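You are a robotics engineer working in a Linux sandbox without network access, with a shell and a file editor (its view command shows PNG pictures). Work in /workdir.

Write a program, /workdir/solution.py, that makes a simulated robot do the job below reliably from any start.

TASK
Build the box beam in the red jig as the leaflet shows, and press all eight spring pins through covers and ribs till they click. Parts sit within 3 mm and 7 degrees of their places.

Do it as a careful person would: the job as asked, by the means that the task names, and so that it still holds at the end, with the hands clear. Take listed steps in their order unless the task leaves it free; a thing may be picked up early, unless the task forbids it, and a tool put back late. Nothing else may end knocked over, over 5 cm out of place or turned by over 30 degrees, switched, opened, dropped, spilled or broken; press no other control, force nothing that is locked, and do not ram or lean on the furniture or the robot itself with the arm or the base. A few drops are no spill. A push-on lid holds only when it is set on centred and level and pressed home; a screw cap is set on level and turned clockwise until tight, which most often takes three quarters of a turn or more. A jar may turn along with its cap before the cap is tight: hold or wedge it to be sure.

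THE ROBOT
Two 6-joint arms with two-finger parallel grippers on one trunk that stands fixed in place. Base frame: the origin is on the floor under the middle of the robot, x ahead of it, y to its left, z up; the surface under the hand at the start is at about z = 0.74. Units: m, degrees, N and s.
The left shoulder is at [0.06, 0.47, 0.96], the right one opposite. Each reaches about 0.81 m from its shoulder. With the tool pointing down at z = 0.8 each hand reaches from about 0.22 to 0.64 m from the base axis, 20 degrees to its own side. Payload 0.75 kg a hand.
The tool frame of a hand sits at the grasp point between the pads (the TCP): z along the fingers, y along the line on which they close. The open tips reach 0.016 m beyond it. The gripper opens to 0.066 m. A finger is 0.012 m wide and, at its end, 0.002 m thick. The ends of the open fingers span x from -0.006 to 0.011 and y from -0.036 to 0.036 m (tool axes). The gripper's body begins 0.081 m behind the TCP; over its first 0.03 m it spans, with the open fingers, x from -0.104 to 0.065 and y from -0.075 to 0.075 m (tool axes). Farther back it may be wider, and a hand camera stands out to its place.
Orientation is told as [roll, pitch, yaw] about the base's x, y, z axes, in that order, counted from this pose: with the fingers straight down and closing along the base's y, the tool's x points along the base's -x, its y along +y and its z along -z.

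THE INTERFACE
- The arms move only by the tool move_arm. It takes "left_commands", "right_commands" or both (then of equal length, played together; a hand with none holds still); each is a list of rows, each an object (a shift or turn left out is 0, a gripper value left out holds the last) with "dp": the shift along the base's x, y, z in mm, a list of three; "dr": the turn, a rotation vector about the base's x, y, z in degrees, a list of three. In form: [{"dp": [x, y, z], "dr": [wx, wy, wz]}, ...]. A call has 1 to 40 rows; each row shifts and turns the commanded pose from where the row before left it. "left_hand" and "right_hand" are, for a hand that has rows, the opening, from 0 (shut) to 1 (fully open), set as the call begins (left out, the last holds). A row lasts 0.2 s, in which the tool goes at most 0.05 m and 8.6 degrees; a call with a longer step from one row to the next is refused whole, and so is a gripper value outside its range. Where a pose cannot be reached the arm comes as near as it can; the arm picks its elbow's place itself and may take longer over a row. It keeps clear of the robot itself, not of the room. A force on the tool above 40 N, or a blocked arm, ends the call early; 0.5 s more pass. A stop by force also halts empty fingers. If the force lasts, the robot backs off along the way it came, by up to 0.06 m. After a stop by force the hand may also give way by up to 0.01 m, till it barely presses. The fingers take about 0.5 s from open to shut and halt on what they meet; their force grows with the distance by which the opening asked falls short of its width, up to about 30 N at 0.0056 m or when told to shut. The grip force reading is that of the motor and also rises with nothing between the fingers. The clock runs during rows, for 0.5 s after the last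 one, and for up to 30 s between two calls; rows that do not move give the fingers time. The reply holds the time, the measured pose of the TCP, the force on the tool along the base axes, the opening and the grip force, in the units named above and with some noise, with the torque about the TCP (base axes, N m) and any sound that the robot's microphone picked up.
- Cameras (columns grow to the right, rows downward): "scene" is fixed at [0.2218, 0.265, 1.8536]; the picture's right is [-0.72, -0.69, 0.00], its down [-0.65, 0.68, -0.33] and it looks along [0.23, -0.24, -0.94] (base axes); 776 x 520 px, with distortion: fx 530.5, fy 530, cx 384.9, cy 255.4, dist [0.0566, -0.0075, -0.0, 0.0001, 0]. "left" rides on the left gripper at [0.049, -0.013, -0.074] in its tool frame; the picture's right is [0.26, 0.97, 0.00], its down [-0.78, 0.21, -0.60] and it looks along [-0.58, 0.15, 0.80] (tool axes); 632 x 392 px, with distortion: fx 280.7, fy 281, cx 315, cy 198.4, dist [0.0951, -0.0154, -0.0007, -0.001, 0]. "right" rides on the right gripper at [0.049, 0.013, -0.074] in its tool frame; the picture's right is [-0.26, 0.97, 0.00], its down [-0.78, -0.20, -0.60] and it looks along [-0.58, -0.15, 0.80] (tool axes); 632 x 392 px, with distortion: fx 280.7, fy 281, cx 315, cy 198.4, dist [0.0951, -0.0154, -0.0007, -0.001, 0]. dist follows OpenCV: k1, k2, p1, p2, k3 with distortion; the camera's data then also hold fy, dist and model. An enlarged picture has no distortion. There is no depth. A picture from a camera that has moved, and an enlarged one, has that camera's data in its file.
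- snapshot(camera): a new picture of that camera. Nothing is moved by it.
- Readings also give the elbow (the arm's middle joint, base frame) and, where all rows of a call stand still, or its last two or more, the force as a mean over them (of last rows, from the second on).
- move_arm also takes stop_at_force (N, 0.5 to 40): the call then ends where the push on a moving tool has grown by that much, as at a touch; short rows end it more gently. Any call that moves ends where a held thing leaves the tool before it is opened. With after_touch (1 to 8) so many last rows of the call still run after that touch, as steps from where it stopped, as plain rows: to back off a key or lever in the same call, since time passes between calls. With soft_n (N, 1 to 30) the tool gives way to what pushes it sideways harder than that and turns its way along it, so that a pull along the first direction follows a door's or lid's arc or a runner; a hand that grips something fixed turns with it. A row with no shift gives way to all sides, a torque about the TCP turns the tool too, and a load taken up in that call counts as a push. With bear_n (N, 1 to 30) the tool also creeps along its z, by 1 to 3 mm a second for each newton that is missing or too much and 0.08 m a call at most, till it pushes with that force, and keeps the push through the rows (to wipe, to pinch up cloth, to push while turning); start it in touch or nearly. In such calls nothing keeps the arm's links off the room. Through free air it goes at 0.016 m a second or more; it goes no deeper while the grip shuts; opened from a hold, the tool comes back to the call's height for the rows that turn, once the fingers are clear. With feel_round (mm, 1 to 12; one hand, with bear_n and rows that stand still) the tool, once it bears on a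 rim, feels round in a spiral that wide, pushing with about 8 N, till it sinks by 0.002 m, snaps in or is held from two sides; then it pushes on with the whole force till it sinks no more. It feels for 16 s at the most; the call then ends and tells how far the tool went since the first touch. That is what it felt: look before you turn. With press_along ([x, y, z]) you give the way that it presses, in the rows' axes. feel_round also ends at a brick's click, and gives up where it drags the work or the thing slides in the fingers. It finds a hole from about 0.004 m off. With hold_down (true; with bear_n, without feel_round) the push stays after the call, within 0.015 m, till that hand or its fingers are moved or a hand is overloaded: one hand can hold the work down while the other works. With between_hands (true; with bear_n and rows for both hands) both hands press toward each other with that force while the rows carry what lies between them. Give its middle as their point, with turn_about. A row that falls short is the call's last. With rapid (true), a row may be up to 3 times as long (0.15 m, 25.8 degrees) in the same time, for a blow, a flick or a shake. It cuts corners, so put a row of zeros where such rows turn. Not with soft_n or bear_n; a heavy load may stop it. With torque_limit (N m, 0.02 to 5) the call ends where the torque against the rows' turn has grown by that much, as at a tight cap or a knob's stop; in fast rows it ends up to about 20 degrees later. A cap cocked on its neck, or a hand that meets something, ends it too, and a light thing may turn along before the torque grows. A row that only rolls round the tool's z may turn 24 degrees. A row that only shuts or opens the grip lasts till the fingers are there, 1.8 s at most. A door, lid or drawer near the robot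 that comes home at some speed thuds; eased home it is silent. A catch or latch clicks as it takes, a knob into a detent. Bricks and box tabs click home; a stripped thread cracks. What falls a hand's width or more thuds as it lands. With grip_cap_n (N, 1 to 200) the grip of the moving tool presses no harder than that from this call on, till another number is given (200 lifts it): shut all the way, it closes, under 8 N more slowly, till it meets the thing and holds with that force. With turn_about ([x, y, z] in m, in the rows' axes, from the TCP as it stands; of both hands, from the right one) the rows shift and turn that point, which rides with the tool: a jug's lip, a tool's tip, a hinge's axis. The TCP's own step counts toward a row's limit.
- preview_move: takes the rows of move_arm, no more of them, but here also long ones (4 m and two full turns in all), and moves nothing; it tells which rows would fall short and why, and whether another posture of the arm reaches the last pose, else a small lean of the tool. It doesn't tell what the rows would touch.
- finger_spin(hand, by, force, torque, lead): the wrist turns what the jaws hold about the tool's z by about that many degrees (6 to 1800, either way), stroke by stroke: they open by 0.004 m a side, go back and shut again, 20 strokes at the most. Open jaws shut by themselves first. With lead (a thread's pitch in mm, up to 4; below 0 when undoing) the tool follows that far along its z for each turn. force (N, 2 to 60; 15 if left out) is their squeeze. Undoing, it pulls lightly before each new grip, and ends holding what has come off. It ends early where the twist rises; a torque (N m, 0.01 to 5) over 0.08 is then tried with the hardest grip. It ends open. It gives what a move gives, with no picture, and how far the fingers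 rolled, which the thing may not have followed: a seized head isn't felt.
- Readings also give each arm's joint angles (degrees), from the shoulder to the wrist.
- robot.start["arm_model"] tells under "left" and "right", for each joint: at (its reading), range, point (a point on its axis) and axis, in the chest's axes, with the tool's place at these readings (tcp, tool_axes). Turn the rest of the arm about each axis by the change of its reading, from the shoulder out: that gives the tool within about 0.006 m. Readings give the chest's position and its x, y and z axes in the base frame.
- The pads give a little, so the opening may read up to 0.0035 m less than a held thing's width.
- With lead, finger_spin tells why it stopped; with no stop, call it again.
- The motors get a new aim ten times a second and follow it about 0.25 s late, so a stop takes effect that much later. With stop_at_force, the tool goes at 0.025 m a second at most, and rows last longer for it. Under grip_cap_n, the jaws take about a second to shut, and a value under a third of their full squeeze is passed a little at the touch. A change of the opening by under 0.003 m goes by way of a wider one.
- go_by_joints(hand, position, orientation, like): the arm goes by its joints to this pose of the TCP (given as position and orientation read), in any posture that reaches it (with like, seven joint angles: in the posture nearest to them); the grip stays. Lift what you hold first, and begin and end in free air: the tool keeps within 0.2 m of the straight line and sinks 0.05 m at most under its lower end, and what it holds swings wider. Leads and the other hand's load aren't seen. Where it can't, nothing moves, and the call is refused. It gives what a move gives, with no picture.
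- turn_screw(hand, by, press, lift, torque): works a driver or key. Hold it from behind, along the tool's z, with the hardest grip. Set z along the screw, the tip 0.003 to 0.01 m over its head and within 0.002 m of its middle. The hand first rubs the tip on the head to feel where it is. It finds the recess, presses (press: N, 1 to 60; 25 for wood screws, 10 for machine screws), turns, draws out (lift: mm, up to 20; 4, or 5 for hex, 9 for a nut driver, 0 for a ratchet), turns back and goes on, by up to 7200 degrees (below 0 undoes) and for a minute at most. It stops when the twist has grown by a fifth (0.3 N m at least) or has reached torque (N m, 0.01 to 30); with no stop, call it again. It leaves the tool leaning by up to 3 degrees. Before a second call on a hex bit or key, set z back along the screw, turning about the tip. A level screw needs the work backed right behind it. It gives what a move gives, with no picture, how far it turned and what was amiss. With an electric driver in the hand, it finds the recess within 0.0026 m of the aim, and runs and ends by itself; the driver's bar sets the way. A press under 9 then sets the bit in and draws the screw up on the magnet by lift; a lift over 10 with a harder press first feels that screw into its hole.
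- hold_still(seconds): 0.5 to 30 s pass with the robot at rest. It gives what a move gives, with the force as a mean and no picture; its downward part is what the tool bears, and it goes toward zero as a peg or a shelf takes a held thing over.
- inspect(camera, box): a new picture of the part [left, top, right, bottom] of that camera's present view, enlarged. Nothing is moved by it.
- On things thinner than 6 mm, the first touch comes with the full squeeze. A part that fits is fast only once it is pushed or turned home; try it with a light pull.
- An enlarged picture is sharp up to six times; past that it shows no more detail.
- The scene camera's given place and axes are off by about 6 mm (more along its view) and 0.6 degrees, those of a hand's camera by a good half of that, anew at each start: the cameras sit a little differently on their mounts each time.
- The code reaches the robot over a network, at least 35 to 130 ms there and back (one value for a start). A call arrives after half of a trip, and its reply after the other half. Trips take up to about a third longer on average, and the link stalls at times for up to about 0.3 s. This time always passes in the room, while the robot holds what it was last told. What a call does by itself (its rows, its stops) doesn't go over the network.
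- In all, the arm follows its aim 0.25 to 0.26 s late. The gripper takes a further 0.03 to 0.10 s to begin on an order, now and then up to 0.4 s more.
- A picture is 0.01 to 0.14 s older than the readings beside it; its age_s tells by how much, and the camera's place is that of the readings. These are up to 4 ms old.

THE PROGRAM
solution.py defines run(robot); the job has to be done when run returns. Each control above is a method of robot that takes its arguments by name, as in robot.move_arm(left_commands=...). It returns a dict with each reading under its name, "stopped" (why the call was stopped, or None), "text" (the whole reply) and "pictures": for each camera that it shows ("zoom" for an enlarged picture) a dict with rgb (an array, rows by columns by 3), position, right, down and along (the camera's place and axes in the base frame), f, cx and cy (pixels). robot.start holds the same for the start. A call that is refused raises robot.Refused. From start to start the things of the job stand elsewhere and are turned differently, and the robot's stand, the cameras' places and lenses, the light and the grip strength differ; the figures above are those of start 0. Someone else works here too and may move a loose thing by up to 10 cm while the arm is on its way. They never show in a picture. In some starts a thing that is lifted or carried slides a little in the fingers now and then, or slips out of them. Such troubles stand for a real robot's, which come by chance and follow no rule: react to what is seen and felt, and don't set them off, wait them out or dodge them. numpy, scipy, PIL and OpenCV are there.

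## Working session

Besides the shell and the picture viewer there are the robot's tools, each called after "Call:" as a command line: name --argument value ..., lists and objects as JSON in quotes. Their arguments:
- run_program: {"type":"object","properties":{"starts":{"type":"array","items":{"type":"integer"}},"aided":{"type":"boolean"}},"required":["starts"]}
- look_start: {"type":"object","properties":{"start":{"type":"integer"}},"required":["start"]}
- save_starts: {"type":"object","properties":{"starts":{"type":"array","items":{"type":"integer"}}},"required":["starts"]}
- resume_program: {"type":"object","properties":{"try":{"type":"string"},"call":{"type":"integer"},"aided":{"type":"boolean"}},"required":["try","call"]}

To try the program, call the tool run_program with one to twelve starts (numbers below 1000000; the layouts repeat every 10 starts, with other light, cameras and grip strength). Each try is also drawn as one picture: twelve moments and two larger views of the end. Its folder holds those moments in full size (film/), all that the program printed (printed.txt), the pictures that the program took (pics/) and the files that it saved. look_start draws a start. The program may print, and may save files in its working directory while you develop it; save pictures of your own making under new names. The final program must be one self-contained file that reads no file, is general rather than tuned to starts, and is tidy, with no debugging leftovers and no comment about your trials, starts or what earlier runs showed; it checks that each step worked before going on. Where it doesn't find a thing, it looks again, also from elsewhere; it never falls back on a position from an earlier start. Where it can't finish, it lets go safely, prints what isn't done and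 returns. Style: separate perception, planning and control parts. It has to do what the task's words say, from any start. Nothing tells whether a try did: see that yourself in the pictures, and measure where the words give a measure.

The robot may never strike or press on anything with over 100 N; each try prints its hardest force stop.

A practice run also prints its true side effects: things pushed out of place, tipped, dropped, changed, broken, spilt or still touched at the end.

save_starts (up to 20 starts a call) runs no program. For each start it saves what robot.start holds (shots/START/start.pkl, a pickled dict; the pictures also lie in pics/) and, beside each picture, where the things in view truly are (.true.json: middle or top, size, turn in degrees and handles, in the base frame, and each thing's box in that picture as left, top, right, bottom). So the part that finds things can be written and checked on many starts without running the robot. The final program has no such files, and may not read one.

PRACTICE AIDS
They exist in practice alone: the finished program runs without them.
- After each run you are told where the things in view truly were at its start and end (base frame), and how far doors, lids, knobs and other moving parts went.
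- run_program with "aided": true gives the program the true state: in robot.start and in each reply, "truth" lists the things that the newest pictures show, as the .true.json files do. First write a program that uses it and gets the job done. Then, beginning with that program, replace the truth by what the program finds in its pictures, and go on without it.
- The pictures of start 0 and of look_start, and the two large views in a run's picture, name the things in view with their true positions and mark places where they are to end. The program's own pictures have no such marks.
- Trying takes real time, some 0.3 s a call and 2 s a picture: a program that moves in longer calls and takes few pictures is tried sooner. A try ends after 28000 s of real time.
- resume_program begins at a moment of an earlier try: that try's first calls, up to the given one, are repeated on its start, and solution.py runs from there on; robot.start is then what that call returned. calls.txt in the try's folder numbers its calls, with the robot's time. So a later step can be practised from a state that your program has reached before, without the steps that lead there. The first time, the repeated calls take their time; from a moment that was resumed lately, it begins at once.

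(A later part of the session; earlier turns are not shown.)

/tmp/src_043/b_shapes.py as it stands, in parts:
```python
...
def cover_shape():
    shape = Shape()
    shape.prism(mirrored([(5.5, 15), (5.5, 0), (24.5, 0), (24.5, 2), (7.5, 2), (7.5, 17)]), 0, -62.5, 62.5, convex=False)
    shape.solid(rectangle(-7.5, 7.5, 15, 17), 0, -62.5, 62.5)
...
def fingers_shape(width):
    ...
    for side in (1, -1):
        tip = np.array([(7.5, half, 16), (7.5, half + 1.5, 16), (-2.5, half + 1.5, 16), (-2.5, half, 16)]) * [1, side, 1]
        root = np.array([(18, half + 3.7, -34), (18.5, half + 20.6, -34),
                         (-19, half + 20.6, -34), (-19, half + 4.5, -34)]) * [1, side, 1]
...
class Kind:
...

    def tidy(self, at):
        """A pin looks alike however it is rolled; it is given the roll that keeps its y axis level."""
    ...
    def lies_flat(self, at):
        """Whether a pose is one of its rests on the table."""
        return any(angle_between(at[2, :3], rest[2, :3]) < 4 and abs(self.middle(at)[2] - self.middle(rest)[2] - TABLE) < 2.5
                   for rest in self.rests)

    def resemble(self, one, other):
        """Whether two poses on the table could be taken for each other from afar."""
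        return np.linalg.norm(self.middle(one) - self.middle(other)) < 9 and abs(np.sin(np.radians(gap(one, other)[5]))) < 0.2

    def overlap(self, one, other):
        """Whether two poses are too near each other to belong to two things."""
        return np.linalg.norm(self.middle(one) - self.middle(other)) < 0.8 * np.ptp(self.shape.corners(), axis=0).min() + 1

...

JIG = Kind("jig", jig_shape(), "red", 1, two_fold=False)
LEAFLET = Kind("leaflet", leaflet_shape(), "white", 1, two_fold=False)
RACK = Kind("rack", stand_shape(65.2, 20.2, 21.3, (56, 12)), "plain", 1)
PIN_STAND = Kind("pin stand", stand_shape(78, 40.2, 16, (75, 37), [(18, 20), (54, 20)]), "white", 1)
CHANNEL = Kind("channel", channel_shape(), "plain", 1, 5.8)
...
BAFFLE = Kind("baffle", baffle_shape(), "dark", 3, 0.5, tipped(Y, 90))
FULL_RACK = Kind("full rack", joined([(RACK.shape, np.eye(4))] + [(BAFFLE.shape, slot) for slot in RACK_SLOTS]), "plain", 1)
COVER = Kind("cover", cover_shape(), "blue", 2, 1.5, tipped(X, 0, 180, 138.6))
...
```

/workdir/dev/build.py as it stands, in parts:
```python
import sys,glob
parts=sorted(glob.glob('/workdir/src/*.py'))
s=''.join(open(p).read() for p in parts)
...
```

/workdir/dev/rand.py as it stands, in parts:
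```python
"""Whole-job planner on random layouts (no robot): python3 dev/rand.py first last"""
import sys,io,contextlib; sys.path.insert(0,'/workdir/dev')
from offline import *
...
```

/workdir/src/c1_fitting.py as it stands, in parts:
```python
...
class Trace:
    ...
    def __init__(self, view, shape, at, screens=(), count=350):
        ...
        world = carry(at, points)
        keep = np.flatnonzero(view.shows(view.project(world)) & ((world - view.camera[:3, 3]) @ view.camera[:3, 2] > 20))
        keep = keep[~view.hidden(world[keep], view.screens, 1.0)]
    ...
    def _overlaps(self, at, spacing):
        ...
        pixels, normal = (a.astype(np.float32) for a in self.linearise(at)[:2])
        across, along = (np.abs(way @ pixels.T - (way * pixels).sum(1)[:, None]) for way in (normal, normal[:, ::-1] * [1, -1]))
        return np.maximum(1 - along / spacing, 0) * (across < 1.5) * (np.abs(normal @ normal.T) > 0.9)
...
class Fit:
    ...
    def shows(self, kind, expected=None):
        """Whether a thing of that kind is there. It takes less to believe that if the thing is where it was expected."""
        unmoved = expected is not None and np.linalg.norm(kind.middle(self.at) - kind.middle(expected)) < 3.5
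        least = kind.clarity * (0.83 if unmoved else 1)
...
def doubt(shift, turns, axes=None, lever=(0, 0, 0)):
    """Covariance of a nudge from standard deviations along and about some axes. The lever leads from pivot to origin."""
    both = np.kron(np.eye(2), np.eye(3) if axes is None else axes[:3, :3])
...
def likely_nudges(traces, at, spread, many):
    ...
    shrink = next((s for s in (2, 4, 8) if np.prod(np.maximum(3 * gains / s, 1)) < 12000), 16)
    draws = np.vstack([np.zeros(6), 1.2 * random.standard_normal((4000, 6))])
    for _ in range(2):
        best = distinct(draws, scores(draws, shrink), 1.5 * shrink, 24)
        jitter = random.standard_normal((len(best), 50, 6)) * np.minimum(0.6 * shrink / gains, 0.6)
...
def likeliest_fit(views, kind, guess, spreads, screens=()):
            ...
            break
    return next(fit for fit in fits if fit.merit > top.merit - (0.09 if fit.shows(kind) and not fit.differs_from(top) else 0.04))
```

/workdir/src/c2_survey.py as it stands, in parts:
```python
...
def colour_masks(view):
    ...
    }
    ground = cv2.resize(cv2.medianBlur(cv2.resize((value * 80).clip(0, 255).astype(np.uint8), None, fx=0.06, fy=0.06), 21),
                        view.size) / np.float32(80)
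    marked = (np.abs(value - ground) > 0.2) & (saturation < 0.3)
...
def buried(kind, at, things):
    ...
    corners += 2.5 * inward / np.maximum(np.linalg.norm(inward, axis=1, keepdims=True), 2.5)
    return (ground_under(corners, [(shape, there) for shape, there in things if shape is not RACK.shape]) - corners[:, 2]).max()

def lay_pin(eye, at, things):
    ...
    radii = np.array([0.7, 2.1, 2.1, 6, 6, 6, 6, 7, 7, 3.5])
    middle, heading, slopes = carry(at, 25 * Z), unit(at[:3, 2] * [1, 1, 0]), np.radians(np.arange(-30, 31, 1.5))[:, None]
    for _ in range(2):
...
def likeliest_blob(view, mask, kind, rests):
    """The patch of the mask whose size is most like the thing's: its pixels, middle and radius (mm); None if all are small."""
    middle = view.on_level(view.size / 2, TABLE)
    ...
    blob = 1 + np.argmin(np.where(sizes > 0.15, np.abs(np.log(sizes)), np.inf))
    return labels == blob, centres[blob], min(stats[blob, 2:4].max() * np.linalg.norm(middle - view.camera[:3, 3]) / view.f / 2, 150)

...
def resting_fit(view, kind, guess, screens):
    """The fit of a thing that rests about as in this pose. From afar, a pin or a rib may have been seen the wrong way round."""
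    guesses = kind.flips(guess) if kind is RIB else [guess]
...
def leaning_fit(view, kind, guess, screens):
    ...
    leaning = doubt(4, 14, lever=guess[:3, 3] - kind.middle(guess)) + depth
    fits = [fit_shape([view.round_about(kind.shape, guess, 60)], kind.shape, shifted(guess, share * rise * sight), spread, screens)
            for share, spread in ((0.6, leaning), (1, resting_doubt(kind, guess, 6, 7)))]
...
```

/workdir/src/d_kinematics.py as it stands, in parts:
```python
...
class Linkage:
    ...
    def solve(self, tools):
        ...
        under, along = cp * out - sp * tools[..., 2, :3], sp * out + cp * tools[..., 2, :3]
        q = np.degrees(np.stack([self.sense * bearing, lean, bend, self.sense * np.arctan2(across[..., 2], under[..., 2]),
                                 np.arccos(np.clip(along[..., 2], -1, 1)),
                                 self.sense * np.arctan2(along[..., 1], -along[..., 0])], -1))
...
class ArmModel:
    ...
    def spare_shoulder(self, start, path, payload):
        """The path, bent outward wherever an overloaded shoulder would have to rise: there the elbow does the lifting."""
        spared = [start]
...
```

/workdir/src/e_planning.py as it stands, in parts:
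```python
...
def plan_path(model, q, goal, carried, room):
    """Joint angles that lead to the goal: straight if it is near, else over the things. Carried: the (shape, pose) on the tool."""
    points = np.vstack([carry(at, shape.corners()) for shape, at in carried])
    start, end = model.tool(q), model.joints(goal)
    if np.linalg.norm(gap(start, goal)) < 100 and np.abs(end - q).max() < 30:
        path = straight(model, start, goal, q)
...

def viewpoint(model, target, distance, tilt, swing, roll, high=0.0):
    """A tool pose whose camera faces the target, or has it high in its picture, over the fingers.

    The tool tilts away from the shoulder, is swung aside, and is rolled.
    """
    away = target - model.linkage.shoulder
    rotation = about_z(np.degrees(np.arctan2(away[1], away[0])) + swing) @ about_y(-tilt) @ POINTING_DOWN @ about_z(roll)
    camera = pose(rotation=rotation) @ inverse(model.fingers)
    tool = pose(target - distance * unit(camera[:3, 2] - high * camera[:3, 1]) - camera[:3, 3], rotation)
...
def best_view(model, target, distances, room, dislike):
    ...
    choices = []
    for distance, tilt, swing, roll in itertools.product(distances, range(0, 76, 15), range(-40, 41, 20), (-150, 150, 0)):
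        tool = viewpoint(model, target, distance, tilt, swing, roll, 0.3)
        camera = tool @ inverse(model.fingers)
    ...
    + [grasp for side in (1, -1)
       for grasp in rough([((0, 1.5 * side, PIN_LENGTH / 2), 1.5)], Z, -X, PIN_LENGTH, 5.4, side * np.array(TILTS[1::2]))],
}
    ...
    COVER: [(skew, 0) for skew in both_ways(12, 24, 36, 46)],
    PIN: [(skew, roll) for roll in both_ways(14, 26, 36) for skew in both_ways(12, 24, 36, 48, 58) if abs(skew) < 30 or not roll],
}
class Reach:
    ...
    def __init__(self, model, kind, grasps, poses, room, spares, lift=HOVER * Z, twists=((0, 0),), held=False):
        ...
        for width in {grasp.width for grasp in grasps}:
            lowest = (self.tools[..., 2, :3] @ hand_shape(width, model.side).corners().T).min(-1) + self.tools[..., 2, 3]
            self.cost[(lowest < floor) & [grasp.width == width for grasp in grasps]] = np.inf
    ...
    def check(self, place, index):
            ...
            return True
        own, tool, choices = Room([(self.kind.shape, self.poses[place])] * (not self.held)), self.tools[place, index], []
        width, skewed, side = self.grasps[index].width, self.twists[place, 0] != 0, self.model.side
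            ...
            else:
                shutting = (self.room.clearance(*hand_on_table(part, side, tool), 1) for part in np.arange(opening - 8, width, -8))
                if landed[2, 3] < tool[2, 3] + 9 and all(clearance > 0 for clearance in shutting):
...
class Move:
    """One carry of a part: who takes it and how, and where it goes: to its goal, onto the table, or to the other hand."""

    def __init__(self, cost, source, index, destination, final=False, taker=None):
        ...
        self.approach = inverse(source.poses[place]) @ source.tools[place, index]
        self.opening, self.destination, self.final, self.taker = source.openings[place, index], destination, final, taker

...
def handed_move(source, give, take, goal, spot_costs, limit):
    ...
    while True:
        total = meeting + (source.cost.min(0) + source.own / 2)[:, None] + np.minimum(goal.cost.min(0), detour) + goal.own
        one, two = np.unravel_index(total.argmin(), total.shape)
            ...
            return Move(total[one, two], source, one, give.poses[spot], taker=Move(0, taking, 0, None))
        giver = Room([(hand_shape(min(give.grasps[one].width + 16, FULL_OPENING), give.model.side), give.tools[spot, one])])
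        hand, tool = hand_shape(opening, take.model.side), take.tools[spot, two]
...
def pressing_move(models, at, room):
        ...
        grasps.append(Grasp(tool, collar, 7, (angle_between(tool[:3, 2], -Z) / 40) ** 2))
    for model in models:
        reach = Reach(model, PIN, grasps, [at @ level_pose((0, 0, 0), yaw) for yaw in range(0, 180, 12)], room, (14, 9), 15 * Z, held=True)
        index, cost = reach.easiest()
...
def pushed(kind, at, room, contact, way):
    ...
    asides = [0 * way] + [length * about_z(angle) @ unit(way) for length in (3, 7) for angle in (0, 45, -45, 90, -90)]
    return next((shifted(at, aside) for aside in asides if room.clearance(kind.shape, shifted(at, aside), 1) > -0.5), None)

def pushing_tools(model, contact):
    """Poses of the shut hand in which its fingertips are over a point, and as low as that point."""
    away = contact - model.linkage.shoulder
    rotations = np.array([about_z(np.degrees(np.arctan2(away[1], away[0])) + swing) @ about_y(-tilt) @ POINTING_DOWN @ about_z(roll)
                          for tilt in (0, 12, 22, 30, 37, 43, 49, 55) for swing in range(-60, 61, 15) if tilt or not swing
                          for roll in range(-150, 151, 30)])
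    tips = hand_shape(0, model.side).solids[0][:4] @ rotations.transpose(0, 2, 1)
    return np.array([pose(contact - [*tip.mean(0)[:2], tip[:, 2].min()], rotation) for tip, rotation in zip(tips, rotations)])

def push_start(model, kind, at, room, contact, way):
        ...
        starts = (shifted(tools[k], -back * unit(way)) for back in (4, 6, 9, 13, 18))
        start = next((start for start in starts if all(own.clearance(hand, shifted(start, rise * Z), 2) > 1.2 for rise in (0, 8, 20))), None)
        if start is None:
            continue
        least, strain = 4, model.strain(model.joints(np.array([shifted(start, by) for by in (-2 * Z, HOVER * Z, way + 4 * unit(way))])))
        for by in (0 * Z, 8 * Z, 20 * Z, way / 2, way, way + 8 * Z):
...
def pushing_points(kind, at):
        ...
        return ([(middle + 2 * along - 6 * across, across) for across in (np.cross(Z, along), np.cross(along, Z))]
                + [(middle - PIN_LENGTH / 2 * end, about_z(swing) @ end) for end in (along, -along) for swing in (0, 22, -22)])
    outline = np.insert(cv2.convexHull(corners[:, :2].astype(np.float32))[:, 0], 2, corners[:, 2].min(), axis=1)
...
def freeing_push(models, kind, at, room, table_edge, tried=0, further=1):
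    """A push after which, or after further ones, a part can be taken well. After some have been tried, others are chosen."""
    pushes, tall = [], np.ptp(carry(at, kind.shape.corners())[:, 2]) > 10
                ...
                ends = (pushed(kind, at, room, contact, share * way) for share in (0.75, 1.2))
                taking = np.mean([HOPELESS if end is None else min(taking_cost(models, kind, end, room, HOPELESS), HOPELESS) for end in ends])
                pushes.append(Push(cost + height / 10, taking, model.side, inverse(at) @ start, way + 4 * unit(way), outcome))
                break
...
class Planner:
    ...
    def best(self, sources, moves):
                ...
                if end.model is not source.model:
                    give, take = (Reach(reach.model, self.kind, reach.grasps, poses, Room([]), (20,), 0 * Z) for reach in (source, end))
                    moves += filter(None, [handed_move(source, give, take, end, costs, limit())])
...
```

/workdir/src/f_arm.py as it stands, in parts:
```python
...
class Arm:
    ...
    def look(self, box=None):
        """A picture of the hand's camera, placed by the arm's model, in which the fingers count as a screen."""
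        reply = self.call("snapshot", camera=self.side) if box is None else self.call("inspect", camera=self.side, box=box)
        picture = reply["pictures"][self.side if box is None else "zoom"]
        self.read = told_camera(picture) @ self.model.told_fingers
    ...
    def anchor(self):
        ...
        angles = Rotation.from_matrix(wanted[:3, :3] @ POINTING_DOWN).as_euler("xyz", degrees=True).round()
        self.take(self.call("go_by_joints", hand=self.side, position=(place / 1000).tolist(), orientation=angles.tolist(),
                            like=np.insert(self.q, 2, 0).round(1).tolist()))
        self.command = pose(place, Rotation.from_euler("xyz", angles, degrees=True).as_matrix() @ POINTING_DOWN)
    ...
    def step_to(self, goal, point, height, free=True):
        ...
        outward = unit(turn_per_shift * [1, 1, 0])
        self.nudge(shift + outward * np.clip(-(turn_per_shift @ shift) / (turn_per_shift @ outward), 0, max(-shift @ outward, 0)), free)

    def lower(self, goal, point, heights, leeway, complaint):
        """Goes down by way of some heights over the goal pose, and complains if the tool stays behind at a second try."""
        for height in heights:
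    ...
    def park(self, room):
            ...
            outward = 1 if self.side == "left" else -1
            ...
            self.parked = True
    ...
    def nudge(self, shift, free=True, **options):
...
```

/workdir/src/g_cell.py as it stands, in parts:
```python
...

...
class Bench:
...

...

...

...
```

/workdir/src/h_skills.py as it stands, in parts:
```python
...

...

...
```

```bash
cd /workdir && cp solution.py /tmp/before_wrap.py && cat > /tmp/wrap.py <<'E'
import sys,re; sys.path.insert(0,'/workdir/dev')
from ed import sub
def br(path, left, right):
    """break the line between left and right, aligned with the innermost open bracket"""
    p='/workdir/src/'+path; s=open(p).read(); key=left+' '+right; assert s.count(key)==1,(path,key,s.count(key))
    i=s.index(key)+len(left); stack=[]; start=s.rfind('\n',0,i)+1
    # walk back to the statement's first line
    j=start
    while True:
        seg=re.sub(r'"[^"\n]*"',lambda m:'_'*len(m.group()),s[j:i])
        stack=[]; bad=False
        for k,c in enumerate(seg):
            if c in '([{': stack.append(j+k)
            elif c in ')]}':
                if stack: stack.pop()
                else: bad=True
        if stack and not bad: break
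        j=s.rfind('\n',0,j-1)+1; assert start-j<600,(path,key)
    col=stack[-1]-(s.rfind('\n',0,stack[-1])+1)+1
    open(p,'w').write(s[:i]+'\n'+' '*col+s[i+1:])
def S(path,a,b): sub('src/'+path,a,b)
f='b_shapes.py'
br(f,'(7.5, 2), (7.5, 17)]),','0, -62.5')
S(f,'''        tip = np.array([(7.5, half, 16), (7.5, half + 1.5, 16), (-2.5, half + 1.5, 16), (-2.5, half, 16)]) * [1, side, 1]''',
'''        tip = np.array([(7.5, half, 16), (7.5, half + 1.5, 16),
                        (-2.5, half + 1.5, 16), (-2.5, half, 16)]) * [1, side, 1]''')
S(f,'''rest[2, :3]) < 4 and abs(self.middle(at)[2] - self.middle(rest)[2] - TABLE) < 2.5
                   for rest in self.rests)''','''rest[2, :3]) < 4
                   and abs(self.middle(at)[2] - self.middle(rest)[2] - TABLE) < 2.5 for rest in self.rests)''')
S(f,'''    def tidy(self, at):''','''    def apart(self, one, other):
        return np.linalg.norm(self.middle(one) - self.middle(other))

    def tidy(self, at):''')
S(f,'np.linalg.norm(self.middle(one) - self.middle(other)) < 9','self.apart(one, other) < 9')
S(f,'np.linalg.norm(self.middle(one) - self.middle(other)) < 0.8','self.apart(one, other) < 0.8')
S(f,'''for slot in RACK_SLOTS]), "plain", 1)''','''for slot in RACK_SLOTS]), "plain")''')
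S(f,'"red", 1, two','"red", two'); S(f,'"white", 1, two','"white", two'); S(f,'(56, 12)), "plain", 1)','(56, 12)), "plain")'); S(f,'(54, 20)]), "white", 1)','(54, 20)]), "white")')
S(f,'''FULL_RACK = Kind("full rack", joined([(RACK.shape, np.eye(4))] + [(BAFFLE.shape, slot) for slot in RACK_SLOTS]), "plain")''',
'''FULL_RACK = Kind("full rack", joined([(RACK.shape, np.eye(4))] + [(BAFFLE.shape, at) for at in RACK_SLOTS]), "plain")''')
f='c1_fitting.py'
S(f,'''        keep = np.flatnonzero(view.shows(view.project(world)) & ((world - view.camera[:3, 3]) @ view.camera[:3, 2] > 20))''',
'''        ahead = (world - view.camera[:3, 3]) @ view.camera[:3, 2] > 20
        keep = np.flatnonzero(view.shows(view.project(world)) & ahead)''')
br(f,'(way * pixels).sum(1)[:, None])','for way in')
S(f,'It takes less to believe that if the thing is where it was expected.','It takes less to believe that of one that is where expected.')
S(f,'np.linalg.norm(kind.middle(self.at) - kind.middle(expected)) < 3.5','kind.apart(self.at, expected) < 3.5')
S(f,'''standard deviations along and about some axes. The lever leads from pivot to origin."""''','''deviations along and about some axes. The lever leads from pivot to origin."""''')
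br(f,'return next(fit for fit in fits','if fit.merit > top')
f='c2_survey.py'
S(f,'''    ground = cv2.resize(cv2.medianBlur(cv2.resize((value * 80).clip(0, 255).astype(np.uint8), None, fx=0.06, fy=0.06), 21),
                        view.size) / np.float32(80)''','''    small = cv2.resize((value * 80).clip(0, 255).astype(np.uint8), None, fx=0.06, fy=0.06)
    ground = cv2.resize(cv2.medianBlur(small, 21), view.size) / np.float32(80)''')
S(f,'''    return (ground_under(corners, [(shape, there) for shape, there in things if shape is not RACK.shape]) - corners[:, 2]).max()''',
'''    ground = ground_under(corners, [(shape, there) for shape, there in things if shape is not RACK.shape])
    return (ground - corners[:, 2]).max()''')
S(f,'''    middle, heading, slopes = carry(at, 25 * Z), unit(at[:3, 2] * [1, 1, 0]), np.radians(np.arange(-30, 31, 1.5))[:, None]''',
'''    middle, heading = carry(at, 25 * Z), unit(at[:3, 2] * [1, 1, 0])
    slopes = np.radians(np.arange(-30, 31, 1.5))[:, None]''')
S(f,'''The patch of the mask whose size is most like the thing's: its pixels, middle and radius (mm); None if all are small.''','''The mask's patch that is most like the thing in size: its pixels, middle and radius (mm); None if all are small.''')
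S(f,'''    return labels == blob, centres[blob], min(stats[blob, 2:4].max() * np.linalg.norm(middle - view.camera[:3, 3]) / view.f / 2, 150)''',
'''    radius = stats[blob, 2:4].max() * np.linalg.norm(middle - view.camera[:3, 3]) / view.f / 2
    return labels == blob, centres[blob], min(radius, 150)''')
S(f,'''From afar, a pin or a rib may have been seen the wrong way round.''','''A pin or a rib may have been seen the wrong way round.''')
S(f,'''    fits = [fit_shape([view.round_about(kind.shape, guess, 60)], kind.shape, shifted''','''    part = view.round_about(kind.shape, guess, 60)
    fits = [fit_shape([part], kind.shape, shifted''')
f='d_kinematics.py'
S(f,'''lean, bend, self.sense * np.arctan2(across[..., 2], under[..., 2]),''','''lean, bend,
                                 self.sense * np.arctan2(across[..., 2], under[..., 2]),''')
S(f,'wherever an overloaded shoulder would have to rise: there the elbow does the lifting.','wherever an overloaded shoulder would have to rise: there the elbow lifts.')
f='e_planning.py'
S(f,'''    """Joint angles that lead to the goal: straight if it is near, else over the things. Carried: the (shape, pose) on the tool."""''',
'''    """Joint angles that lead to the goal: straight if it is near, else over the things.

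    Carried is what rides on the tool, each a (shape, pose).
    """''')
S(f,'''def viewpoint(model, target, distance, tilt, swing, roll, high=0.0):
    """A tool pose whose camera faces the target, or has it high in its picture, over the fingers.

    The tool tilts away from the shoulder, is swung aside, and is rolled.
    """
    away = target - model.linkage.shoulder
    rotation = about_z(np.degrees(np.arctan2(away[1], away[0])) + swing) @ about_y(-tilt) @ POINTING_DOWN @ about_z(roll)
''','''def stance(model, target, tilt, swing, roll):
    """The rotation of a tool near the target that tilts away from the shoulder, is swung aside, and is rolled."""
    away = target - model.linkage.shoulder
    return about_z(np.degrees(np.arctan2(away[1], away[0])) + swing) @ about_y(-tilt) @ POINTING_DOWN @ about_z(roll)


def viewpoint(model, target, distance, tilt, swing, roll, high=0.0):
    """A tool pose whose camera faces the target, or has it high in its picture, over the fingers."""
    rotation = stance(model, target, tilt, swing, roll)
''')
S(f,'''    for distance, tilt, swing, roll in itertools.product(distances, range(0, 76, 15), range(-40, 41, 20), (-150, 150, 0)):
        tool = viewpoint(model, target, distance, tilt, swing, roll, 0.3)''','''    for distance, *angles in itertools.product(distances, range(0, 76, 15), range(-40, 41, 20), (-150, 150, 0)):
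        tool = viewpoint(model, target, distance, *angles, 0.3)''')
br(f,'1.5)], Z, -X, PIN_LENGTH, 5.4,','side * np.array')
br(f,'for skew in both_ways(12, 24, 36, 48, 58)','if abs(skew)')
S(f,'''            lowest = (self.tools[..., 2, :3] @ hand_shape(width, model.side).corners().T).min(-1) + self.tools[..., 2, 3]''',
'''            corners = hand_shape(width, model.side).corners()
            lowest = (self.tools[..., 2, :3] @ corners.T).min(-1) + self.tools[..., 2, 3]''')
S(f,'''        own, tool, choices = Room([(self.kind.shape, self.poses[place])] * (not self.held)), self.tools[place, index], []''',
'''        own = Room([] if self.held else [(self.kind.shape, self.poses[place])])
        tool, choices = self.tools[place, index], []''')
br(f,'side, tool), 1)','for part in np.arange')
S(f,'''who takes it and how, and where it goes: to its goal, onto the table, or to the other hand.''','''who takes it and how, and whether it goes to its goal, the table or the other hand.''')
S(f,'''        self.opening, self.destination, self.final, self.taker = source.openings[place, index], destination, final, taker''',
'''        self.opening = source.openings[place, index]
        self.destination, self.final, self.taker = destination, final, taker''')
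S(f,'''        total = meeting + (source.cost.min(0) + source.own / 2)[:, None] + np.minimum(goal.cost.min(0), detour) + goal.own''',
'''        picking = source.cost.min(0) + source.own / 2
        total = meeting + picking[:, None] + np.minimum(goal.cost.min(0), detour) + goal.own''')
br(f,'FULL_OPENING), give.model.side),','give.tools[spot, one])])')
S(f,'''    for model in models:
        reach = Reach(model, PIN, grasps, [at @ level_pose((0, 0, 0), yaw) for yaw in range(0, 180, 12)], room, (14, 9), 15 * Z, held=True)''',
'''    poses = [at @ level_pose((0, 0, 0), yaw) for yaw in range(0, 180, 12)]
    for model in models:
        reach = Reach(model, PIN, grasps, poses, room, (14, 9), 15 * Z, held=True)''')
S(f,'''    return next((shifted(at, aside) for aside in asides if room.clearance(kind.shape, shifted(at, aside), 1) > -0.5), None)''',
'''    ends = (shifted(at, aside) for aside in asides)
    return next((end for end in ends if room.clearance(kind.shape, end, 1) > -0.5), None)''')
S(f,'''    away = contact - model.linkage.shoulder
    rotations = np.array([about_z(np.degrees(np.arctan2(away[1], away[0])) + swing) @ about_y(-tilt) @ POINTING_DOWN @ about_z(roll)
                          for tilt in (0, 12, 22, 30, 37, 43, 49, 55) for swing in range(-60, 61, 15) if tilt or not swing
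                          for roll in range(-150, 151, 30)])''','''    rotations = np.array([stance(model, contact, tilt, swing, roll) for tilt in (0, 12, 22, 30, 37, 43, 49, 55)
                          for swing in range(-60, 61, 15) if tilt or not swing for roll in range(-150, 151, 30)])''')
br(f,'tip[:, 2].min()], rotation)','for tip, rotation')
S(f,'''        start = next((start for start in starts if all(own.clearance(hand, shifted(start, rise * Z), 2) > 1.2 for rise in (0, 8, 20))), None)''',
'''        start = next((start for start in starts
                      if all(own.clearance(hand, shifted(start, rise * Z), 2) > 1.2 for rise in (0, 8, 20))), None)''')
S(f,'''        least, strain = 4, model.strain(model.joints(np.array([shifted(start, by) for by in (-2 * Z, HOVER * Z, way + 4 * unit(way))])))''',
'''        extremes = np.array([shifted(start, by) for by in (-2 * Z, HOVER * Z, way + 4 * unit(way))])
        least, strain = 4, model.strain(model.joints(extremes))''')
br(f,'about_z(swing) @ end)','for end in (along')
S(f,'''A push after which, or after further ones, a part can be taken well. After some have been tried, others are chosen.''','''A push after which, or after further ones, a part can be taken well. Once some were tried, others are chosen.''')
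S(f,'''                taking = np.mean([HOPELESS if end is None else min(taking_cost(models, kind, end, room, HOPELESS), HOPELESS) for end in ends])
                pushes.append(Push(cost + height / 10, taking, model.side, inverse(at) @ start, way + 4 * unit(way), outcome))''',
'''                costs = [np.inf if end is None else taking_cost(models, kind, end, room, HOPELESS) for end in ends]
                pushes.append(Push(cost + height / 10, np.minimum(costs, HOPELESS).mean(), model.side,
                                   inverse(at) @ start, way + 4 * unit(way), outcome))''')
br(f,'Room([]), (20,), 0 * Z)','for reach in (source')
f='f_arm.py'
S(f,'''        reply = self.call("snapshot", camera=self.side) if box is None else self.call("inspect", camera=self.side, box=box)
        picture = reply["pictures"][self.side if box is None else "zoom"]''','''        if box is None:
            picture = self.call("snapshot", camera=self.side)["pictures"][self.side]
        else:
            picture = self.call("inspect", camera=self.side, box=box)["pictures"]["zoom"]''')
S(f,'''position=(place / 1000).tolist(), orientation=angles.tolist(),
                            like=''','''position=(place / 1000).tolist(),
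                            orientation=angles.tolist(), like=''')
S(f,'''        self.nudge(shift + outward * np.clip(-(turn_per_shift @ shift) / (turn_per_shift @ outward), 0, max(-shift @ outward, 0)), free)''',
'''        forgone = np.clip(-(turn_per_shift @ shift) / (turn_per_shift @ outward), 0, max(-shift @ outward, 0))
        self.nudge(shift + forgone * outward, free)''')
S(f,'and complains if the tool stays behind at a second try.','and complains if the tool stays behind twice.')
S(f,'''            self.travel(pose(self.linkage.shoulder + (70, 250 * outward, 60), about_z(75 * outward) @ POINTING_DOWN), room)''',
'''            place = self.linkage.shoulder + (70, 250 * outward, 60)
            self.travel(pose(place, about_z(75 * outward) @ POINTING_DOWN), room)''')
S(f,'''        shift = self.linkage.tool(self.model.joints(shifted(self.tool, shift)))[:3, 3] - self.linkage.tool(self.q)[:3, 3]
''','''        begin, start = self.q, self.linkage.tool(self.q)[:3, 3]
        shift = self.linkage.tool(self.model.joints(shifted(self.tool, shift)))[:3, 3] - start
''')
S(f,'''np.zeros(6)
        begin, start = self.q, self.linkage.tool(self.q)[:3, 3]
        for part''','''np.zeros(6)
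        for part''')
f='g_cell.py'
br(f,'for side in (-1, 1)','for x, y in ((400')
br(f,'return [thing for thing in self.things','if kind in (None')
S(f,'''about that many degrees above the table, and from a new side if it can be.''','''about that many degrees above the table, from a new side if it can be.''')
S(f,'''            return ((90 - angle_between(sight, -Z) - slope) / 20) ** 2 + sum(max(4 - angle_between(sight, s) / 10, 0) for s in sights)''',
'''            repeats = sum(max(4 - angle_between(sight, earlier) / 10, 0) for earlier in sights)
            return ((90 - angle_between(sight, -Z) - slope) / 20) ** 2 + repeats''')
br(f,'screens = [(thing.kind.shape, thing.at)','for thing in self.of(None, "held"')
S(f,'''            inner = np.where(corner > 0, corner + 8, -1), np.where(corner + size < self.scene.size - 1, corner + size - 8, 1e4)
            pixels = pixels[~((pixels > inner[0]) & (pixels < inner[1])).all(1)]''','''            first = np.where(corner > 0, corner + 8, -1)
            last = np.where(corner + size < self.scene.size - 1, corner + size - 8, 1e4)
            pixels = pixels[~((pixels > first) & (pixels < last)).all(1)]''')
S(f,'camera, view.camera, view.screens = view.camera, np.eye(4), []','view.camera, view.screens = np.eye(4), []')
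S(f,'''                fit = fit_shape([view], JIG.shape, calibration.jig(), calibration.expected_doubt(arm.model, arm.q), tries=10)''',
'''                spread = calibration.expected_doubt(arm.model, arm.q)
                fit = fit_shape([view], JIG.shape, calibration.jig(), spread, tries=10)''')
S(f,'''        for view in itertools.chain([top], (from_above(view, place, 300) for view, place in self.close_views(SEARCHED))):''',
'''        close_tops = (from_above(view, place, 300) for view, place in self.close_views(SEARCHED))
        for view in itertools.chain([top], close_tops):''')
S(f,'''that no known thing takes up. Things may lie on the jig, and pins on anything."""
        others = self.of(LEAFLET) + self.of(PIN) if kind is PIN else [thing for thing in self.things if thing.kind is not JIG]
''','''that no known thing takes up. Things may lie on the jig, pins on anything."""
        others = [thing for thing in self.things
                  if (thing.kind in (LEAFLET, PIN) if kind is PIN else thing.kind is not JIG)]
''')
S(f,'''                    lost = self.of(kind, "lost")
                    taken = [at for other, at in refuted if other is kind] + [thing.at for thing in self.of(kind) if thing.lies()]
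                    if lost and fit.merit > (0.38 if kind is PIN else 0.52) and not any(kind.overlap(fit.at, at) for at in taken):
                        thing = min(lost, key=lambda thing: np.linalg.norm(kind.middle(thing.at) - kind.middle(fit.at)))
''','''                    lost, clear = self.of(kind, "lost"), fit.merit > (0.38 if kind is PIN else 0.52)
                    taken = [at for other, at in refuted if other is kind]
                    taken += [thing.at for thing in self.of(kind) if thing.lies()]
                    if lost and clear and not any(kind.overlap(fit.at, at) for at in taken):
                        thing = min(lost, key=lambda thing: kind.apart(thing.at, fit.at))
''')
S(f,'''Tries poses other than its rests for a thing: near its last one, and where its colour is left over round a place.''','''Tries poses other than a thing's rests: near its last one, and where its colour is left over near a place.''')
S(f,'''        guesses = kind.flips(thing.at) + colour_guesses(top, colour_masks(top)[kind.colour] & ~covered(top, others), kind)''',
'''        left_over = colour_masks(top)[kind.colour] & ~covered(top, others)
        guesses = kind.flips(thing.at) + colour_guesses(top, left_over, kind)''')
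f='h_skills.py'
S(f,'''PIN_PROBES = [np.zeros(3)] + [radius * about_z(angle)[:, 0] for radius, angles in
                              ((2.2, (0, 180, 60, 240, 120, 300)), (3.8, (30, 210, 90, 270, 150, 330))) for angle in angles]''',
'''PIN_PROBES = [np.zeros(3)] + [radius * about_z(first + angle)[:, 0] for radius, first in ((2.2, 0), (3.8, 30))
                              for angle in (0, 180, 60, 240, 120, 300)]''')
S(f,'''Brings a hand near a part that lies about, and takes a close look. Gives the arm and how far the part was off.''','''Brings a hand near a part that lies about, for a close look. Gives the arm and how far the part was off.''')
S(f,'''Brings the fingers down beside a part of some width. If the table would stop one, they close in on the way.''','''Lowers the fingers beside a part of some width. If the table would stop one, they close in on the way.''')
S(f,'''        if np.linalg.norm(surprise[3:]) > 30 or not move.still_fits(arm.model, thing.kind, thing.at, self.bench.room(thing)):''',
'''        room = self.bench.room(thing)
        if np.linalg.norm(surprise[3:]) > 30 or not move.still_fits(arm.model, thing.kind, thing.at, room):''')
S(f,'''        roomy = [opening for opening in openings if all(
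            room.clearance(hand_shape(opening, arm.side), shifted(arm.tool, rise * Z), 2) > 1.5 for rise in (0, 10, 24))]''',
'''        tools = [shifted(arm.tool, rise * Z) for rise in (0, 10, 24)]
        roomy = [opening for opening in openings
                 if all(room.clearance(hand_shape(opening, arm.side), tool, 2) > 1.5 for tool in tools)]''')
S(f,'''            fit = fit_shape([taker.look()], thing.kind.shape, thing.at, doubt(3, 1), [(fingers_shape(giver.width), giver.tool)])''',
'''            screens = [(fingers_shape(giver.width), giver.tool)]
            fit = fit_shape([taker.look()], thing.kind.shape, thing.at, doubt(3, 1), screens)''')
S(f,'''        slip, sight = thing.slip_doubt(holder.tool, 4, 8, 1.0), np.r_[unit(thing.at[:3, 3] - close.camera[:3, 3]), 0, 0, 0]''',
'''        slip = thing.slip_doubt(holder.tool, 4, 8, 1.0)
        sight = np.r_[unit(thing.at[:3, 3] - close.camera[:3, 3]), 0, 0, 0]''')
S(f,'''        {COVER: self.slip_in, PIN: self.plug_in}.get(thing.kind, self.lower_in)(arm, goal, place @ inverse(destination) @ aim, aim)''',
'''        insert = {COVER: self.slip_in, PIN: self.plug_in}.get(thing.kind, self.lower_in)
        insert(arm, goal, place @ inverse(destination) @ aim, aim)''')
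S(f,'''        arm.line_up(place @ inverse(thing.in_hand), thing.in_hand[:3, 3], goal.rise + 3, 3.0 if thing.kind is CHANNEL else 1.0)
''','''        within, stages = (3.0, CHANNEL_STAGES) if thing.kind is CHANNEL else (1.0, WEB_STAGES)
        arm.line_up(place @ inverse(thing.in_hand), thing.in_hand[:3, 3], goal.rise + 3, within)
''')
S(f,'in CHANNEL_STAGES if thing.kind is CHANNEL else WEB_STAGES:','in stages:')
S(f,'''thing.in_hand[:3, 3], 40, 1.5)''','''thing.in_hand[:3, 3], goal.rise + 12, 1.5)''')
S(f,'''till it snaps or a point of the tool has passed its place in the home pose.''','''till it snaps or a point of the tool has passed its home place.''')
S(f,'''        home, point = bench.seen_place(arm.look(), destination) @ move.approach, carry(inverse(move.approach), move.grasp.point)''',
'''        home = bench.seen_place(arm.look(), destination) @ move.approach
        point = carry(inverse(move.approach), move.grasp.point)''')
S(f,'''            fit = likeliest_fit(views, kind, destination, [doubt(0.6, 0.8), doubt(3, 5), doubt(8, 15)], bench.shapes(thing))''',
'''            fit = likeliest_fit(views, kind, destination, spreads, bench.shapes(thing))''')
S(f,'''        snapped = kind is PIN and "snap" in arm.sounds
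''','''        snapped, spreads = kind is PIN and "snap" in arm.sounds, [doubt(0.6, 0.8), doubt(3, 5), doubt(8, 15)]
''')
f='i_job.py'
S(f,'''        return cost > HARD_TAKING or cost > EASY_TAKING and taking_cost(self.models, thing.kind, thing.at, bench.room(thing), cost) < cost - 2''',
'''        if EASY_TAKING < cost <= HARD_TAKING:
            return taking_cost(self.models, thing.kind, thing.at, bench.room(thing), cost) < cost - 2
        return cost > HARD_TAKING''')
S(f,'''Picks up the easiest of these parts; if that is hard or has failed, it is pushed free. False if neither can be done.''','''Picks up the easiest of these parts, or pushes it free if that is hard or has failed. False if neither works.''')
S(f,'''            push = (cost > EASY_TAKING if thing.state == "loose" and thing.pushes < 3 else np.isinf(cost)) and freeing_push(
                self.models, thing.kind, thing.at, self.bench.room(thing), self.bench.table_edge,
                thing.failures % 3 + max(thing.pushes - 3, 0))''','''            hard = cost > EASY_TAKING if thing.state == "loose" and thing.pushes < 3 else np.isinf(cost)
            push = hard and freeing_push(self.models, thing.kind, thing.at, self.bench.room(thing),
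                                         self.bench.table_edge, thing.failures % 3 + max(thing.pushes - 3, 0))''')
E
cp -r src /tmp/src_prewrap && python3 /tmp/wrap.py && python3 dev/build.py && awk 'length>120{print FILENAME":"FNR": "length" "$0}' src/*.py; python3 - <<'E'
import ast
def funcs(p):
    t=ast.parse(open(p).read()); d={}
    def strip(f):
        if f.body and isinstance(f.body[0],ast.Expr) and isinstance(getattr(f.body[0],'value',None),ast.Constant): f.body=f.body[1:]
        return ast.dump(f)
    for n in t.body:
        if isinstance(n,ast.FunctionDef): d[n.name]=strip(n)
        elif isinstance(n,ast.ClassDef):
            for m in n.body:
                if isinstance(m,ast.FunctionDef): d[n.name+'.'+m.name]=strip(m)
        elif isinstance(n,ast.Assign): d[ast.unparse(n.targets[0])]=ast.dump(n)
    return d
a,b=funcs('/tmp/before_wrap.py'),funcs('/workdir/solution.py')
print([k for k in b if a.get(k)!=b[k]])
E
```

```text
2783 lines
src/c2_survey.py:137: 122     """The mask's patch that is most like the thing in size: its pixels, middle and radius (mm); None if all are small."""
src/i_job.py:58: 123         """Picks up the easiest of these parts, or pushes it free if that is hard or has failed. False if neither works."""
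['Kind.apart', 'Kind.resemble', 'Kind.overlap', 'JIG', 'LEAFLET', 'RACK', 'PIN_STAND', 'FULL_RACK', 'Trace.__init__', 'Fit.shows', 'colour_masks', 'buried', 'lay_pin', 'likeliest_blob', 'leaning_fit', 'stance', 'viewpoint', 'best_view', 'Reach.__init__', 'Reach.check', 'Move.__init__', 'handed_move', 'pressing_move', 'pushed', 'pushing_tools', 'push_start', 'freeing_push', 'Arm.look', 'Arm.step_to', 'Arm.park', 'Arm.nudge', 'Bench.look_at', 'Bench.scene_views', 'Bench.calibrate', 'Bench.find_jig', 'Bench.unexplained', 'Bench.find_lost', 'Bench.find_leaning', 'PIN_PROBES', 'Hands.pick_up', 'Hands.let_go', 'Hands.hand_over', 'Hands.look_across', 'Hands.build_in', 'Hands.lower_in', 'Hands.slip_in', 'Hands.press_home', 'Hands.check_set', 'Job.must_move', 'Job.take']
```

```bash
cd /workdir && python3 - <<'E'
import sys; sys.path.insert(0,'dev')
from ed import sub
sub('src/c2_survey.py',"The mask's patch that is most like the thing in size: its pixels, middle and radius (mm); None if all are small.","The mask's patch most like the thing in size: its pixels, middle and radius (mm); None if all are small.")
sub('src/i_job.py',"or pushes it free if that is hard or has failed. False if neither works.","or pushes it free if that is hard or has failed. Else gives False.")
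E
python3 dev/build.py && awk 'length>120' solution.py; time python3 dev/rand.py 7 10 2>&1 | tail -12
```

```text
2783 lines
7 jig [555.  60.] ok 40s | 
8 jig [555. -40.] ok 62s | push channel(442,56) | push channel(433,62) | push channel(424,69) | channel(425,81) take 7.2 all 8.6 r t37H o66.0 w54 sk[0 0]
9 jig [505. 110.] ok 38s | push pin(621,-2)
real	2m21.078s
user	2m10.811s
sys	0m10.030s
```

Call:
run_program --starts '[74,77,70,71]'

```text
start 74: the program ran to its end; ended at 1969 s after 861 calls; force stops 0; side effects: none; picture: runs/044_start74/film.png
truly, at the start (base frame, m): notched channel middle [0.363, -0.03, 0.763], turned -90.0 degrees; flanged rib middle [0.487, 0.373, 0.759], turned -161.0 degrees; flanged rib middle [0.58, 0.161, 0.759], turned -80.0 degrees; flanged rib middle [0.346, 0.185, 0.759], turned -153.0 degrees; flanged rib middle [0.415, 0.194, 0.759], turned -79.0 degrees; baffle plate middle [0.545, 0.28, 0.779], turned -90.0 degrees; baffle plate middle [0.545, 0.24, 0.779], turned -90.0 degrees; baffle plate middle [0.545, 0.2, 0.779], turned -90.0 degrees; hat cover middle [0.283, -0.149, 0.748], turned 80.0 degrees; hat cover middle [0.426, -0.259, 0.748], turned 163.0 degrees; spring pin middle [0.661, -0.401, 0.746], turned -98.0 degrees; spring pin middle [0.423, -0.065, 0.746], turned 170.0 degrees; spring pin middle [0.507, -0.406, 0.746], turned -90.0 degrees; spring pin middle [0.274, -0.403, 0.746], turned -152.0 degrees; spring pin middle [0.438, -0.118, 0.75], turned -63.0 degrees; spring pin middle [0.435, -0.177, 0.746], turned -3.0 degrees
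truly, at the end (base frame, m): notched channel middle [0.505, -0.04, 0.773], turned -90.0 degrees; flanged rib middle [0.505, -0.135, 0.771], turned 90.0 degrees; flanged rib middle [0.505, -0.007, 0.771], turned 90.0 degrees; flanged rib middle [0.505, -0.074, 0.771], turned -90.0 degrees; baffle plate middle [0.505, -0.168, 0.785], turned 90.0 degrees; baffle plate middle [0.505, -0.04, 0.785], turned 90.0 degrees; baffle plate middle [0.505, 0.087, 0.785], turned -90.0 degrees; hat cover middle [0.505, 0.024, 0.798], turned 90.0 degrees; hat cover middle [0.505, -0.104, 0.798], turned 90.0 degrees; spring pin middle [0.488, 0.054, 0.803], turned 86.0 degrees; spring pin middle [0.521, 0.054, 0.803], turned 140.0 degrees; spring pin middle [0.488, -0.075, 0.803], turned -87.0 degrees; spring pin middle [0.521, -0.075, 0.803], turned 93.0 degrees; spring pin middle [0.521, -0.134, 0.803], turned 91.0 degrees; spring pin middle [0.521, -0.006, 0.803], turned 177.0 degrees; spring pin middle [0.488, -0.135, 0.803], turned 5.0 degrees
the baffle has slid in the fingers
the pin is not where it was
the fingers shut to 19 mm on the pin
the fingers shut to 22 mm on the pin
The beam is built and all eight pins are home.

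start 77: the program ran to its end; ended at 1179 s after 546 calls; force stops 0; side effects: none; picture: runs/044_start77/film.png
truly, at the start (base frame, m): notched channel middle [0.375, -0.029, 0.763], turned -98.0 degrees; flanged rib middle [0.527, 0.137, 0.759], turned 7.0 degrees; flanged rib middle [0.565, 0.305, 0.759], turned -76.0 degrees; flanged rib middle [0.511, 0.253, 0.759], turned -78.0 degrees; flanged rib middle [0.431, 0.302, 0.759], turned -103.0 degrees; baffle plate middle [0.595, 0.23, 0.779], turned -90.0 degrees; baffle plate middle [0.595, 0.19, 0.779], turned -90.0 degrees; baffle plate middle [0.595, 0.15, 0.779], turned -90.0 degrees; hat cover middle [0.382, -0.383, 0.748], turned -84.0 degrees; hat cover middle [0.457, -0.34, 0.748], turned -86.0 degrees; spring pin middle [0.366, -0.258, 0.746], turned 22.0 degrees; spring pin middle [0.479, -0.065, 0.749], turned -92.0 degrees; spring pin middle [0.319, -0.203, 0.746], turned 7.0 degrees; spring pin middle [0.529, -0.278, 0.746], turned -114.0 degrees; spring pin middle [0.627, -0.214, 0.748], turned -85.0 degrees; spring pin middle [0.78, -0.43, 0.746], turned 29.0 degrees
truly, at the end (base frame, m): notched channel middle [0.555, -0.09, 0.773], turned -90.0 degrees; flanged rib middle [0.555, -0.184, 0.771], turned 90.0 degrees; flanged rib middle [0.555, -0.123, 0.771], turned -90.0 degrees; flanged rib middle [0.555, 0.005, 0.771], turned -90.0 degrees; flanged rib middle [0.555, -0.056, 0.771], turned 90.0 degrees; baffle plate middle [0.555, -0.09, 0.785], turned 90.0 degrees; baffle plate middle [0.555, 0.039, 0.785], turned -90.0 degrees; baffle plate middle [0.599, 0.152, 0.779], turned -90.0 degrees; hat cover middle [0.382, -0.383, 0.748], turned -84.0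 degrees; hat cover middle [0.457, -0.34, 0.748], turned -86.0 degrees; spring pin middle [0.366, -0.258, 0.746], turned 22.0 degrees; spring pin middle [0.479, -0.065, 0.749], turned -92.0 degrees; spring pin middle [0.319, -0.203, 0.746], turned 7.0 degrees; spring pin middle [0.529, -0.278, 0.746], turned -114.0 degrees; spring pin middle [0.627, -0.214, 0.748], turned -85.0 degrees; spring pin middle [0.325, 0.153, 0.746], turned 122.0 degrees
the fingers don't get down beside the rib, 5 mm short
the baffle is not seen in the fingers
the left arm's move ended early: stopped in row 2 (left hand): the held thing left the tool; the commanded pose is now the measured one
no baffle is to be seen
no baffle is to be seen
no hand gets at the baffle
no hand gets at the baffle
no hand gets at the baffle
no hand gets at the baffle
no hand gets at the baffle
no hand gets at the baffle
no hand gets at the baffle
no hand gets at the baffle
no hand gets at the baffle
no hand gets at the baffle
no hand gets at the baffle
no hand gets at the baffle
no hand gets at the baffle
Not done: baffle, cover, cover, pin, pin, pin, pin, pin, pin, pin, pin

start 70: the program ran to its end; ended at 1780 s after 838 calls; force stops 0; side effects: none; picture: runs/044_start70/film.png
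truly, at the start (base frame, m): notched channel middle [0.418, 0.064, 0.763], turned -90.0 degrees; flanged rib middle [0.489, 0.151, 0.759], turned -4.0 degrees; flanged rib middle [0.442, 0.263, 0.759], turned -121.0 degrees; flanged rib middle [0.501, 0.557, 0.759], turned -164.0 degrees; flanged rib middle [0.336, 0.299, 0.759], turned 74.0 degrees; baffle plate middle [0.595, 0.43, 0.779], turned -90.0 degrees; baffle plate middle [0.595, 0.39, 0.779], turned -90.0 degrees; baffle plate middle [0.595, 0.35, 0.779], turned -90.0 degrees; hat cover middle [0.352, -0.183, 0.748], turned -13.0 degrees; hat cover middle [0.468, -0.162, 0.748], turned -97.0 degrees; spring pin middle [0.413, -0.269, 0.746], turned -16.0 degrees; spring pin middle [0.327, 0.208, 0.746], turned 57.0 degrees; spring pin middle [0.601, -0.31, 0.746], turned 121.0 degrees; spring pin middle [0.369, -0.1, 0.746], turned -81.0 degrees; spring pin middle [0.478, -0.28, 0.746], turned -67.0 degrees; spring pin middle [0.474, 0.043, 0.746], turned 170.0 degrees
truly, at the end (base frame, m): notched channel middle [0.555, 0.11, 0.773], turned -90.0 degrees; flanged rib middle [0.555, 0.077, 0.771], turned -90.0 degrees; flanged rib middle [0.556, 0.015, 0.771], turned 90.0 degrees; flanged rib middle [0.555, 0.143, 0.771], turned 90.0 degrees; baffle plate middle [0.555, -0.018, 0.785], turned 90.0 degrees; baffle plate middle [0.556, 0.11, 0.785], turned -90.0 degrees; baffle plate middle [0.556, 0.239, 0.785], turned -90.0 degrees; hat cover middle [0.555, 0.174, 0.798], turned 90.0 degrees; hat cover middle [0.556, 0.046, 0.798], turned 90.0 degrees; spring pin middle [0.539, 0.205, 0.803], turned 118.0 degrees; spring pin middle [0.572, 0.204, 0.803], turned 97.0 degrees; spring pin middle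 [0.572, 0.076, 0.803], turned 73.0 degrees; spring pin middle [0.538, 0.144, 0.803], turned 123.0 degrees; spring pin middle [0.572, 0.016, 0.803], turned 75.0 degrees; spring pin middle [0.539, 0.016, 0.803], turned -92.0 degrees; spring pin middle [0.539, 0.076, 0.803], turned 90.0 degrees
the right arm's move ended early: stopped in row 7 (right hand): the held thing left the tool; the commanded pose is now the measured one
The beam is built and all eight pins are home.

start 71: the program ran to its end; ended at 1722 s after 843 calls; force stops 9, the hardest at 47 N; side effects: none; picture: runs/044_start71/film.png
truly, at the start (base frame, m): notched channel middle [0.409, 0.086, 0.763], turned 93.0 degrees; flanged rib middle [0.609, 0.102, 0.759], turned -9.0 degrees; flanged rib middle [0.663, 0.263, 0.759], turned -86.0 degrees; flanged rib middle [0.638, 0.185, 0.759], turned -18.0 degrees; flanged rib middle [0.389, 0.315, 0.759], turned -66.0 degrees; baffle plate middle [0.545, 0.33, 0.779], turned -90.0 degrees; baffle plate middle [0.545, 0.29, 0.779], turned -90.0 degrees; baffle plate middle [0.545, 0.25, 0.779], turned -90.0 degrees; hat cover middle [0.674, -0.314, 0.748], turned 42.0 degrees; hat cover middle [0.626, -0.079, 0.748], turned 102.0 degrees; spring pin middle [0.398, -0.255, 0.746], turned -31.0 degrees; spring pin middle [0.325, -0.301, 0.746], turned 120.0 degrees; spring pin middle [0.523, -0.183, 0.746], turned -101.0 degrees; spring pin middle [0.277, -0.172, 0.746], turned 118.0 degrees; spring pin middle [0.321, -0.018, 0.746], turned 91.0 degrees; spring pin middle [0.436, -0.108, 0.746], turned 10.0 degrees
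truly, at the end (base frame, m): notched channel middle [0.505, 0.01, 0.773], turned 90.0 degrees; flanged rib middle [0.399, -0.167, 0.76], turned 95.0 degrees; flanged rib middle [0.505, -0.023, 0.771], turned -90.0 degrees; baffle plate middle [0.505, -0.118, 0.785], turned 90.0 degrees; baffle plate middle [0.506, 0.01, 0.785], turned -90.0 degrees; baffle plate middle [0.505, 0.138, 0.785], turned -90.0 degrees; hat cover middle [0.505, 0.075, 0.798], turned 90.0 degrees; hat cover middle [0.402, -0.117, 0.772], turned 81.0 degrees; spring pin middle [0.443, -0.081, 0.757], turned 122.0 degrees; spring pin middle [0.521, 0.044, 0.804], turned 163.0 degrees; spring pin middle [0.366, -0.281, 0.746], turned 86.0 degrees; spring pin middle [0.488, 0.104, 0.803], turned 134.0 degrees; spring pin middle [0.413, -0.138, 0.787], turned 65.0 degrees; spring pin middle [0.436, -0.108, 0.746], turned 10.0 degrees; spring pin middle [0.521, 0.104, 0.803], turned 83.0 degrees; spring pin middle [0.488, 0.044, 0.803], turned 87.0 degrees
the fingers shut to 55 mm on the rib
the pin has slid in the fingers
the pin slides aside
the pin is not seen in the fingers
the right arm's move ended early: stopped in row 6 (right hand): the force on the tool passed its limit at 40 N (the readings are from after the stop); the commanded pose is now the measured one
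the right arm's move ended early: stopped in row 7 (right hand): the force on the tool passed its limit at 40 N (the readings are from after the stop); the commanded pose is now the measured one
the right arm's move ended early: stopped in row 4 (right hand): the force on the tool passed its limit at 40 N (the readings are from after the stop); the commanded pose is now the measured one
the right arm's move ended early: stopped in row 10 (right hand): the force on the tool passed its limit at 45 N (the readings are from after the stop); the commanded pose is now the measured one
the right arm's move ended early: stopped in row 10 (right hand): the force on the tool passed its limit at 43 N (the readings are from after the stop); the commanded pose is now the measured one
the right arm's move ended early: stopped in row 7 (right hand): the force on the tool passed its limit at 46 N (the readings are from after the stop); the commanded pose is now the measured one
the right arm's move ended early: stopped in row 6 (right hand): the force on the tool passed its limit at 47 N (the readings are from after the stop); the commanded pose is now the measured one
the right arm's move ended early: stopped in row 3 (right hand): the force on the tool passed its limit at 42 N (the readings are from after the stop); the commanded pose is now the measured one
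the pin is not seen in the fingers
the pin is not seen in the fingers
the pin is not seen in the fingers
the pin is not seen in the fingers
the right arm's move ended early: stopped in row 4 (right hand): the force on the tool passed its limit at 40 N (the readings are from after the stop); the commanded pose is now the measured one
Not done: pin, pin
```

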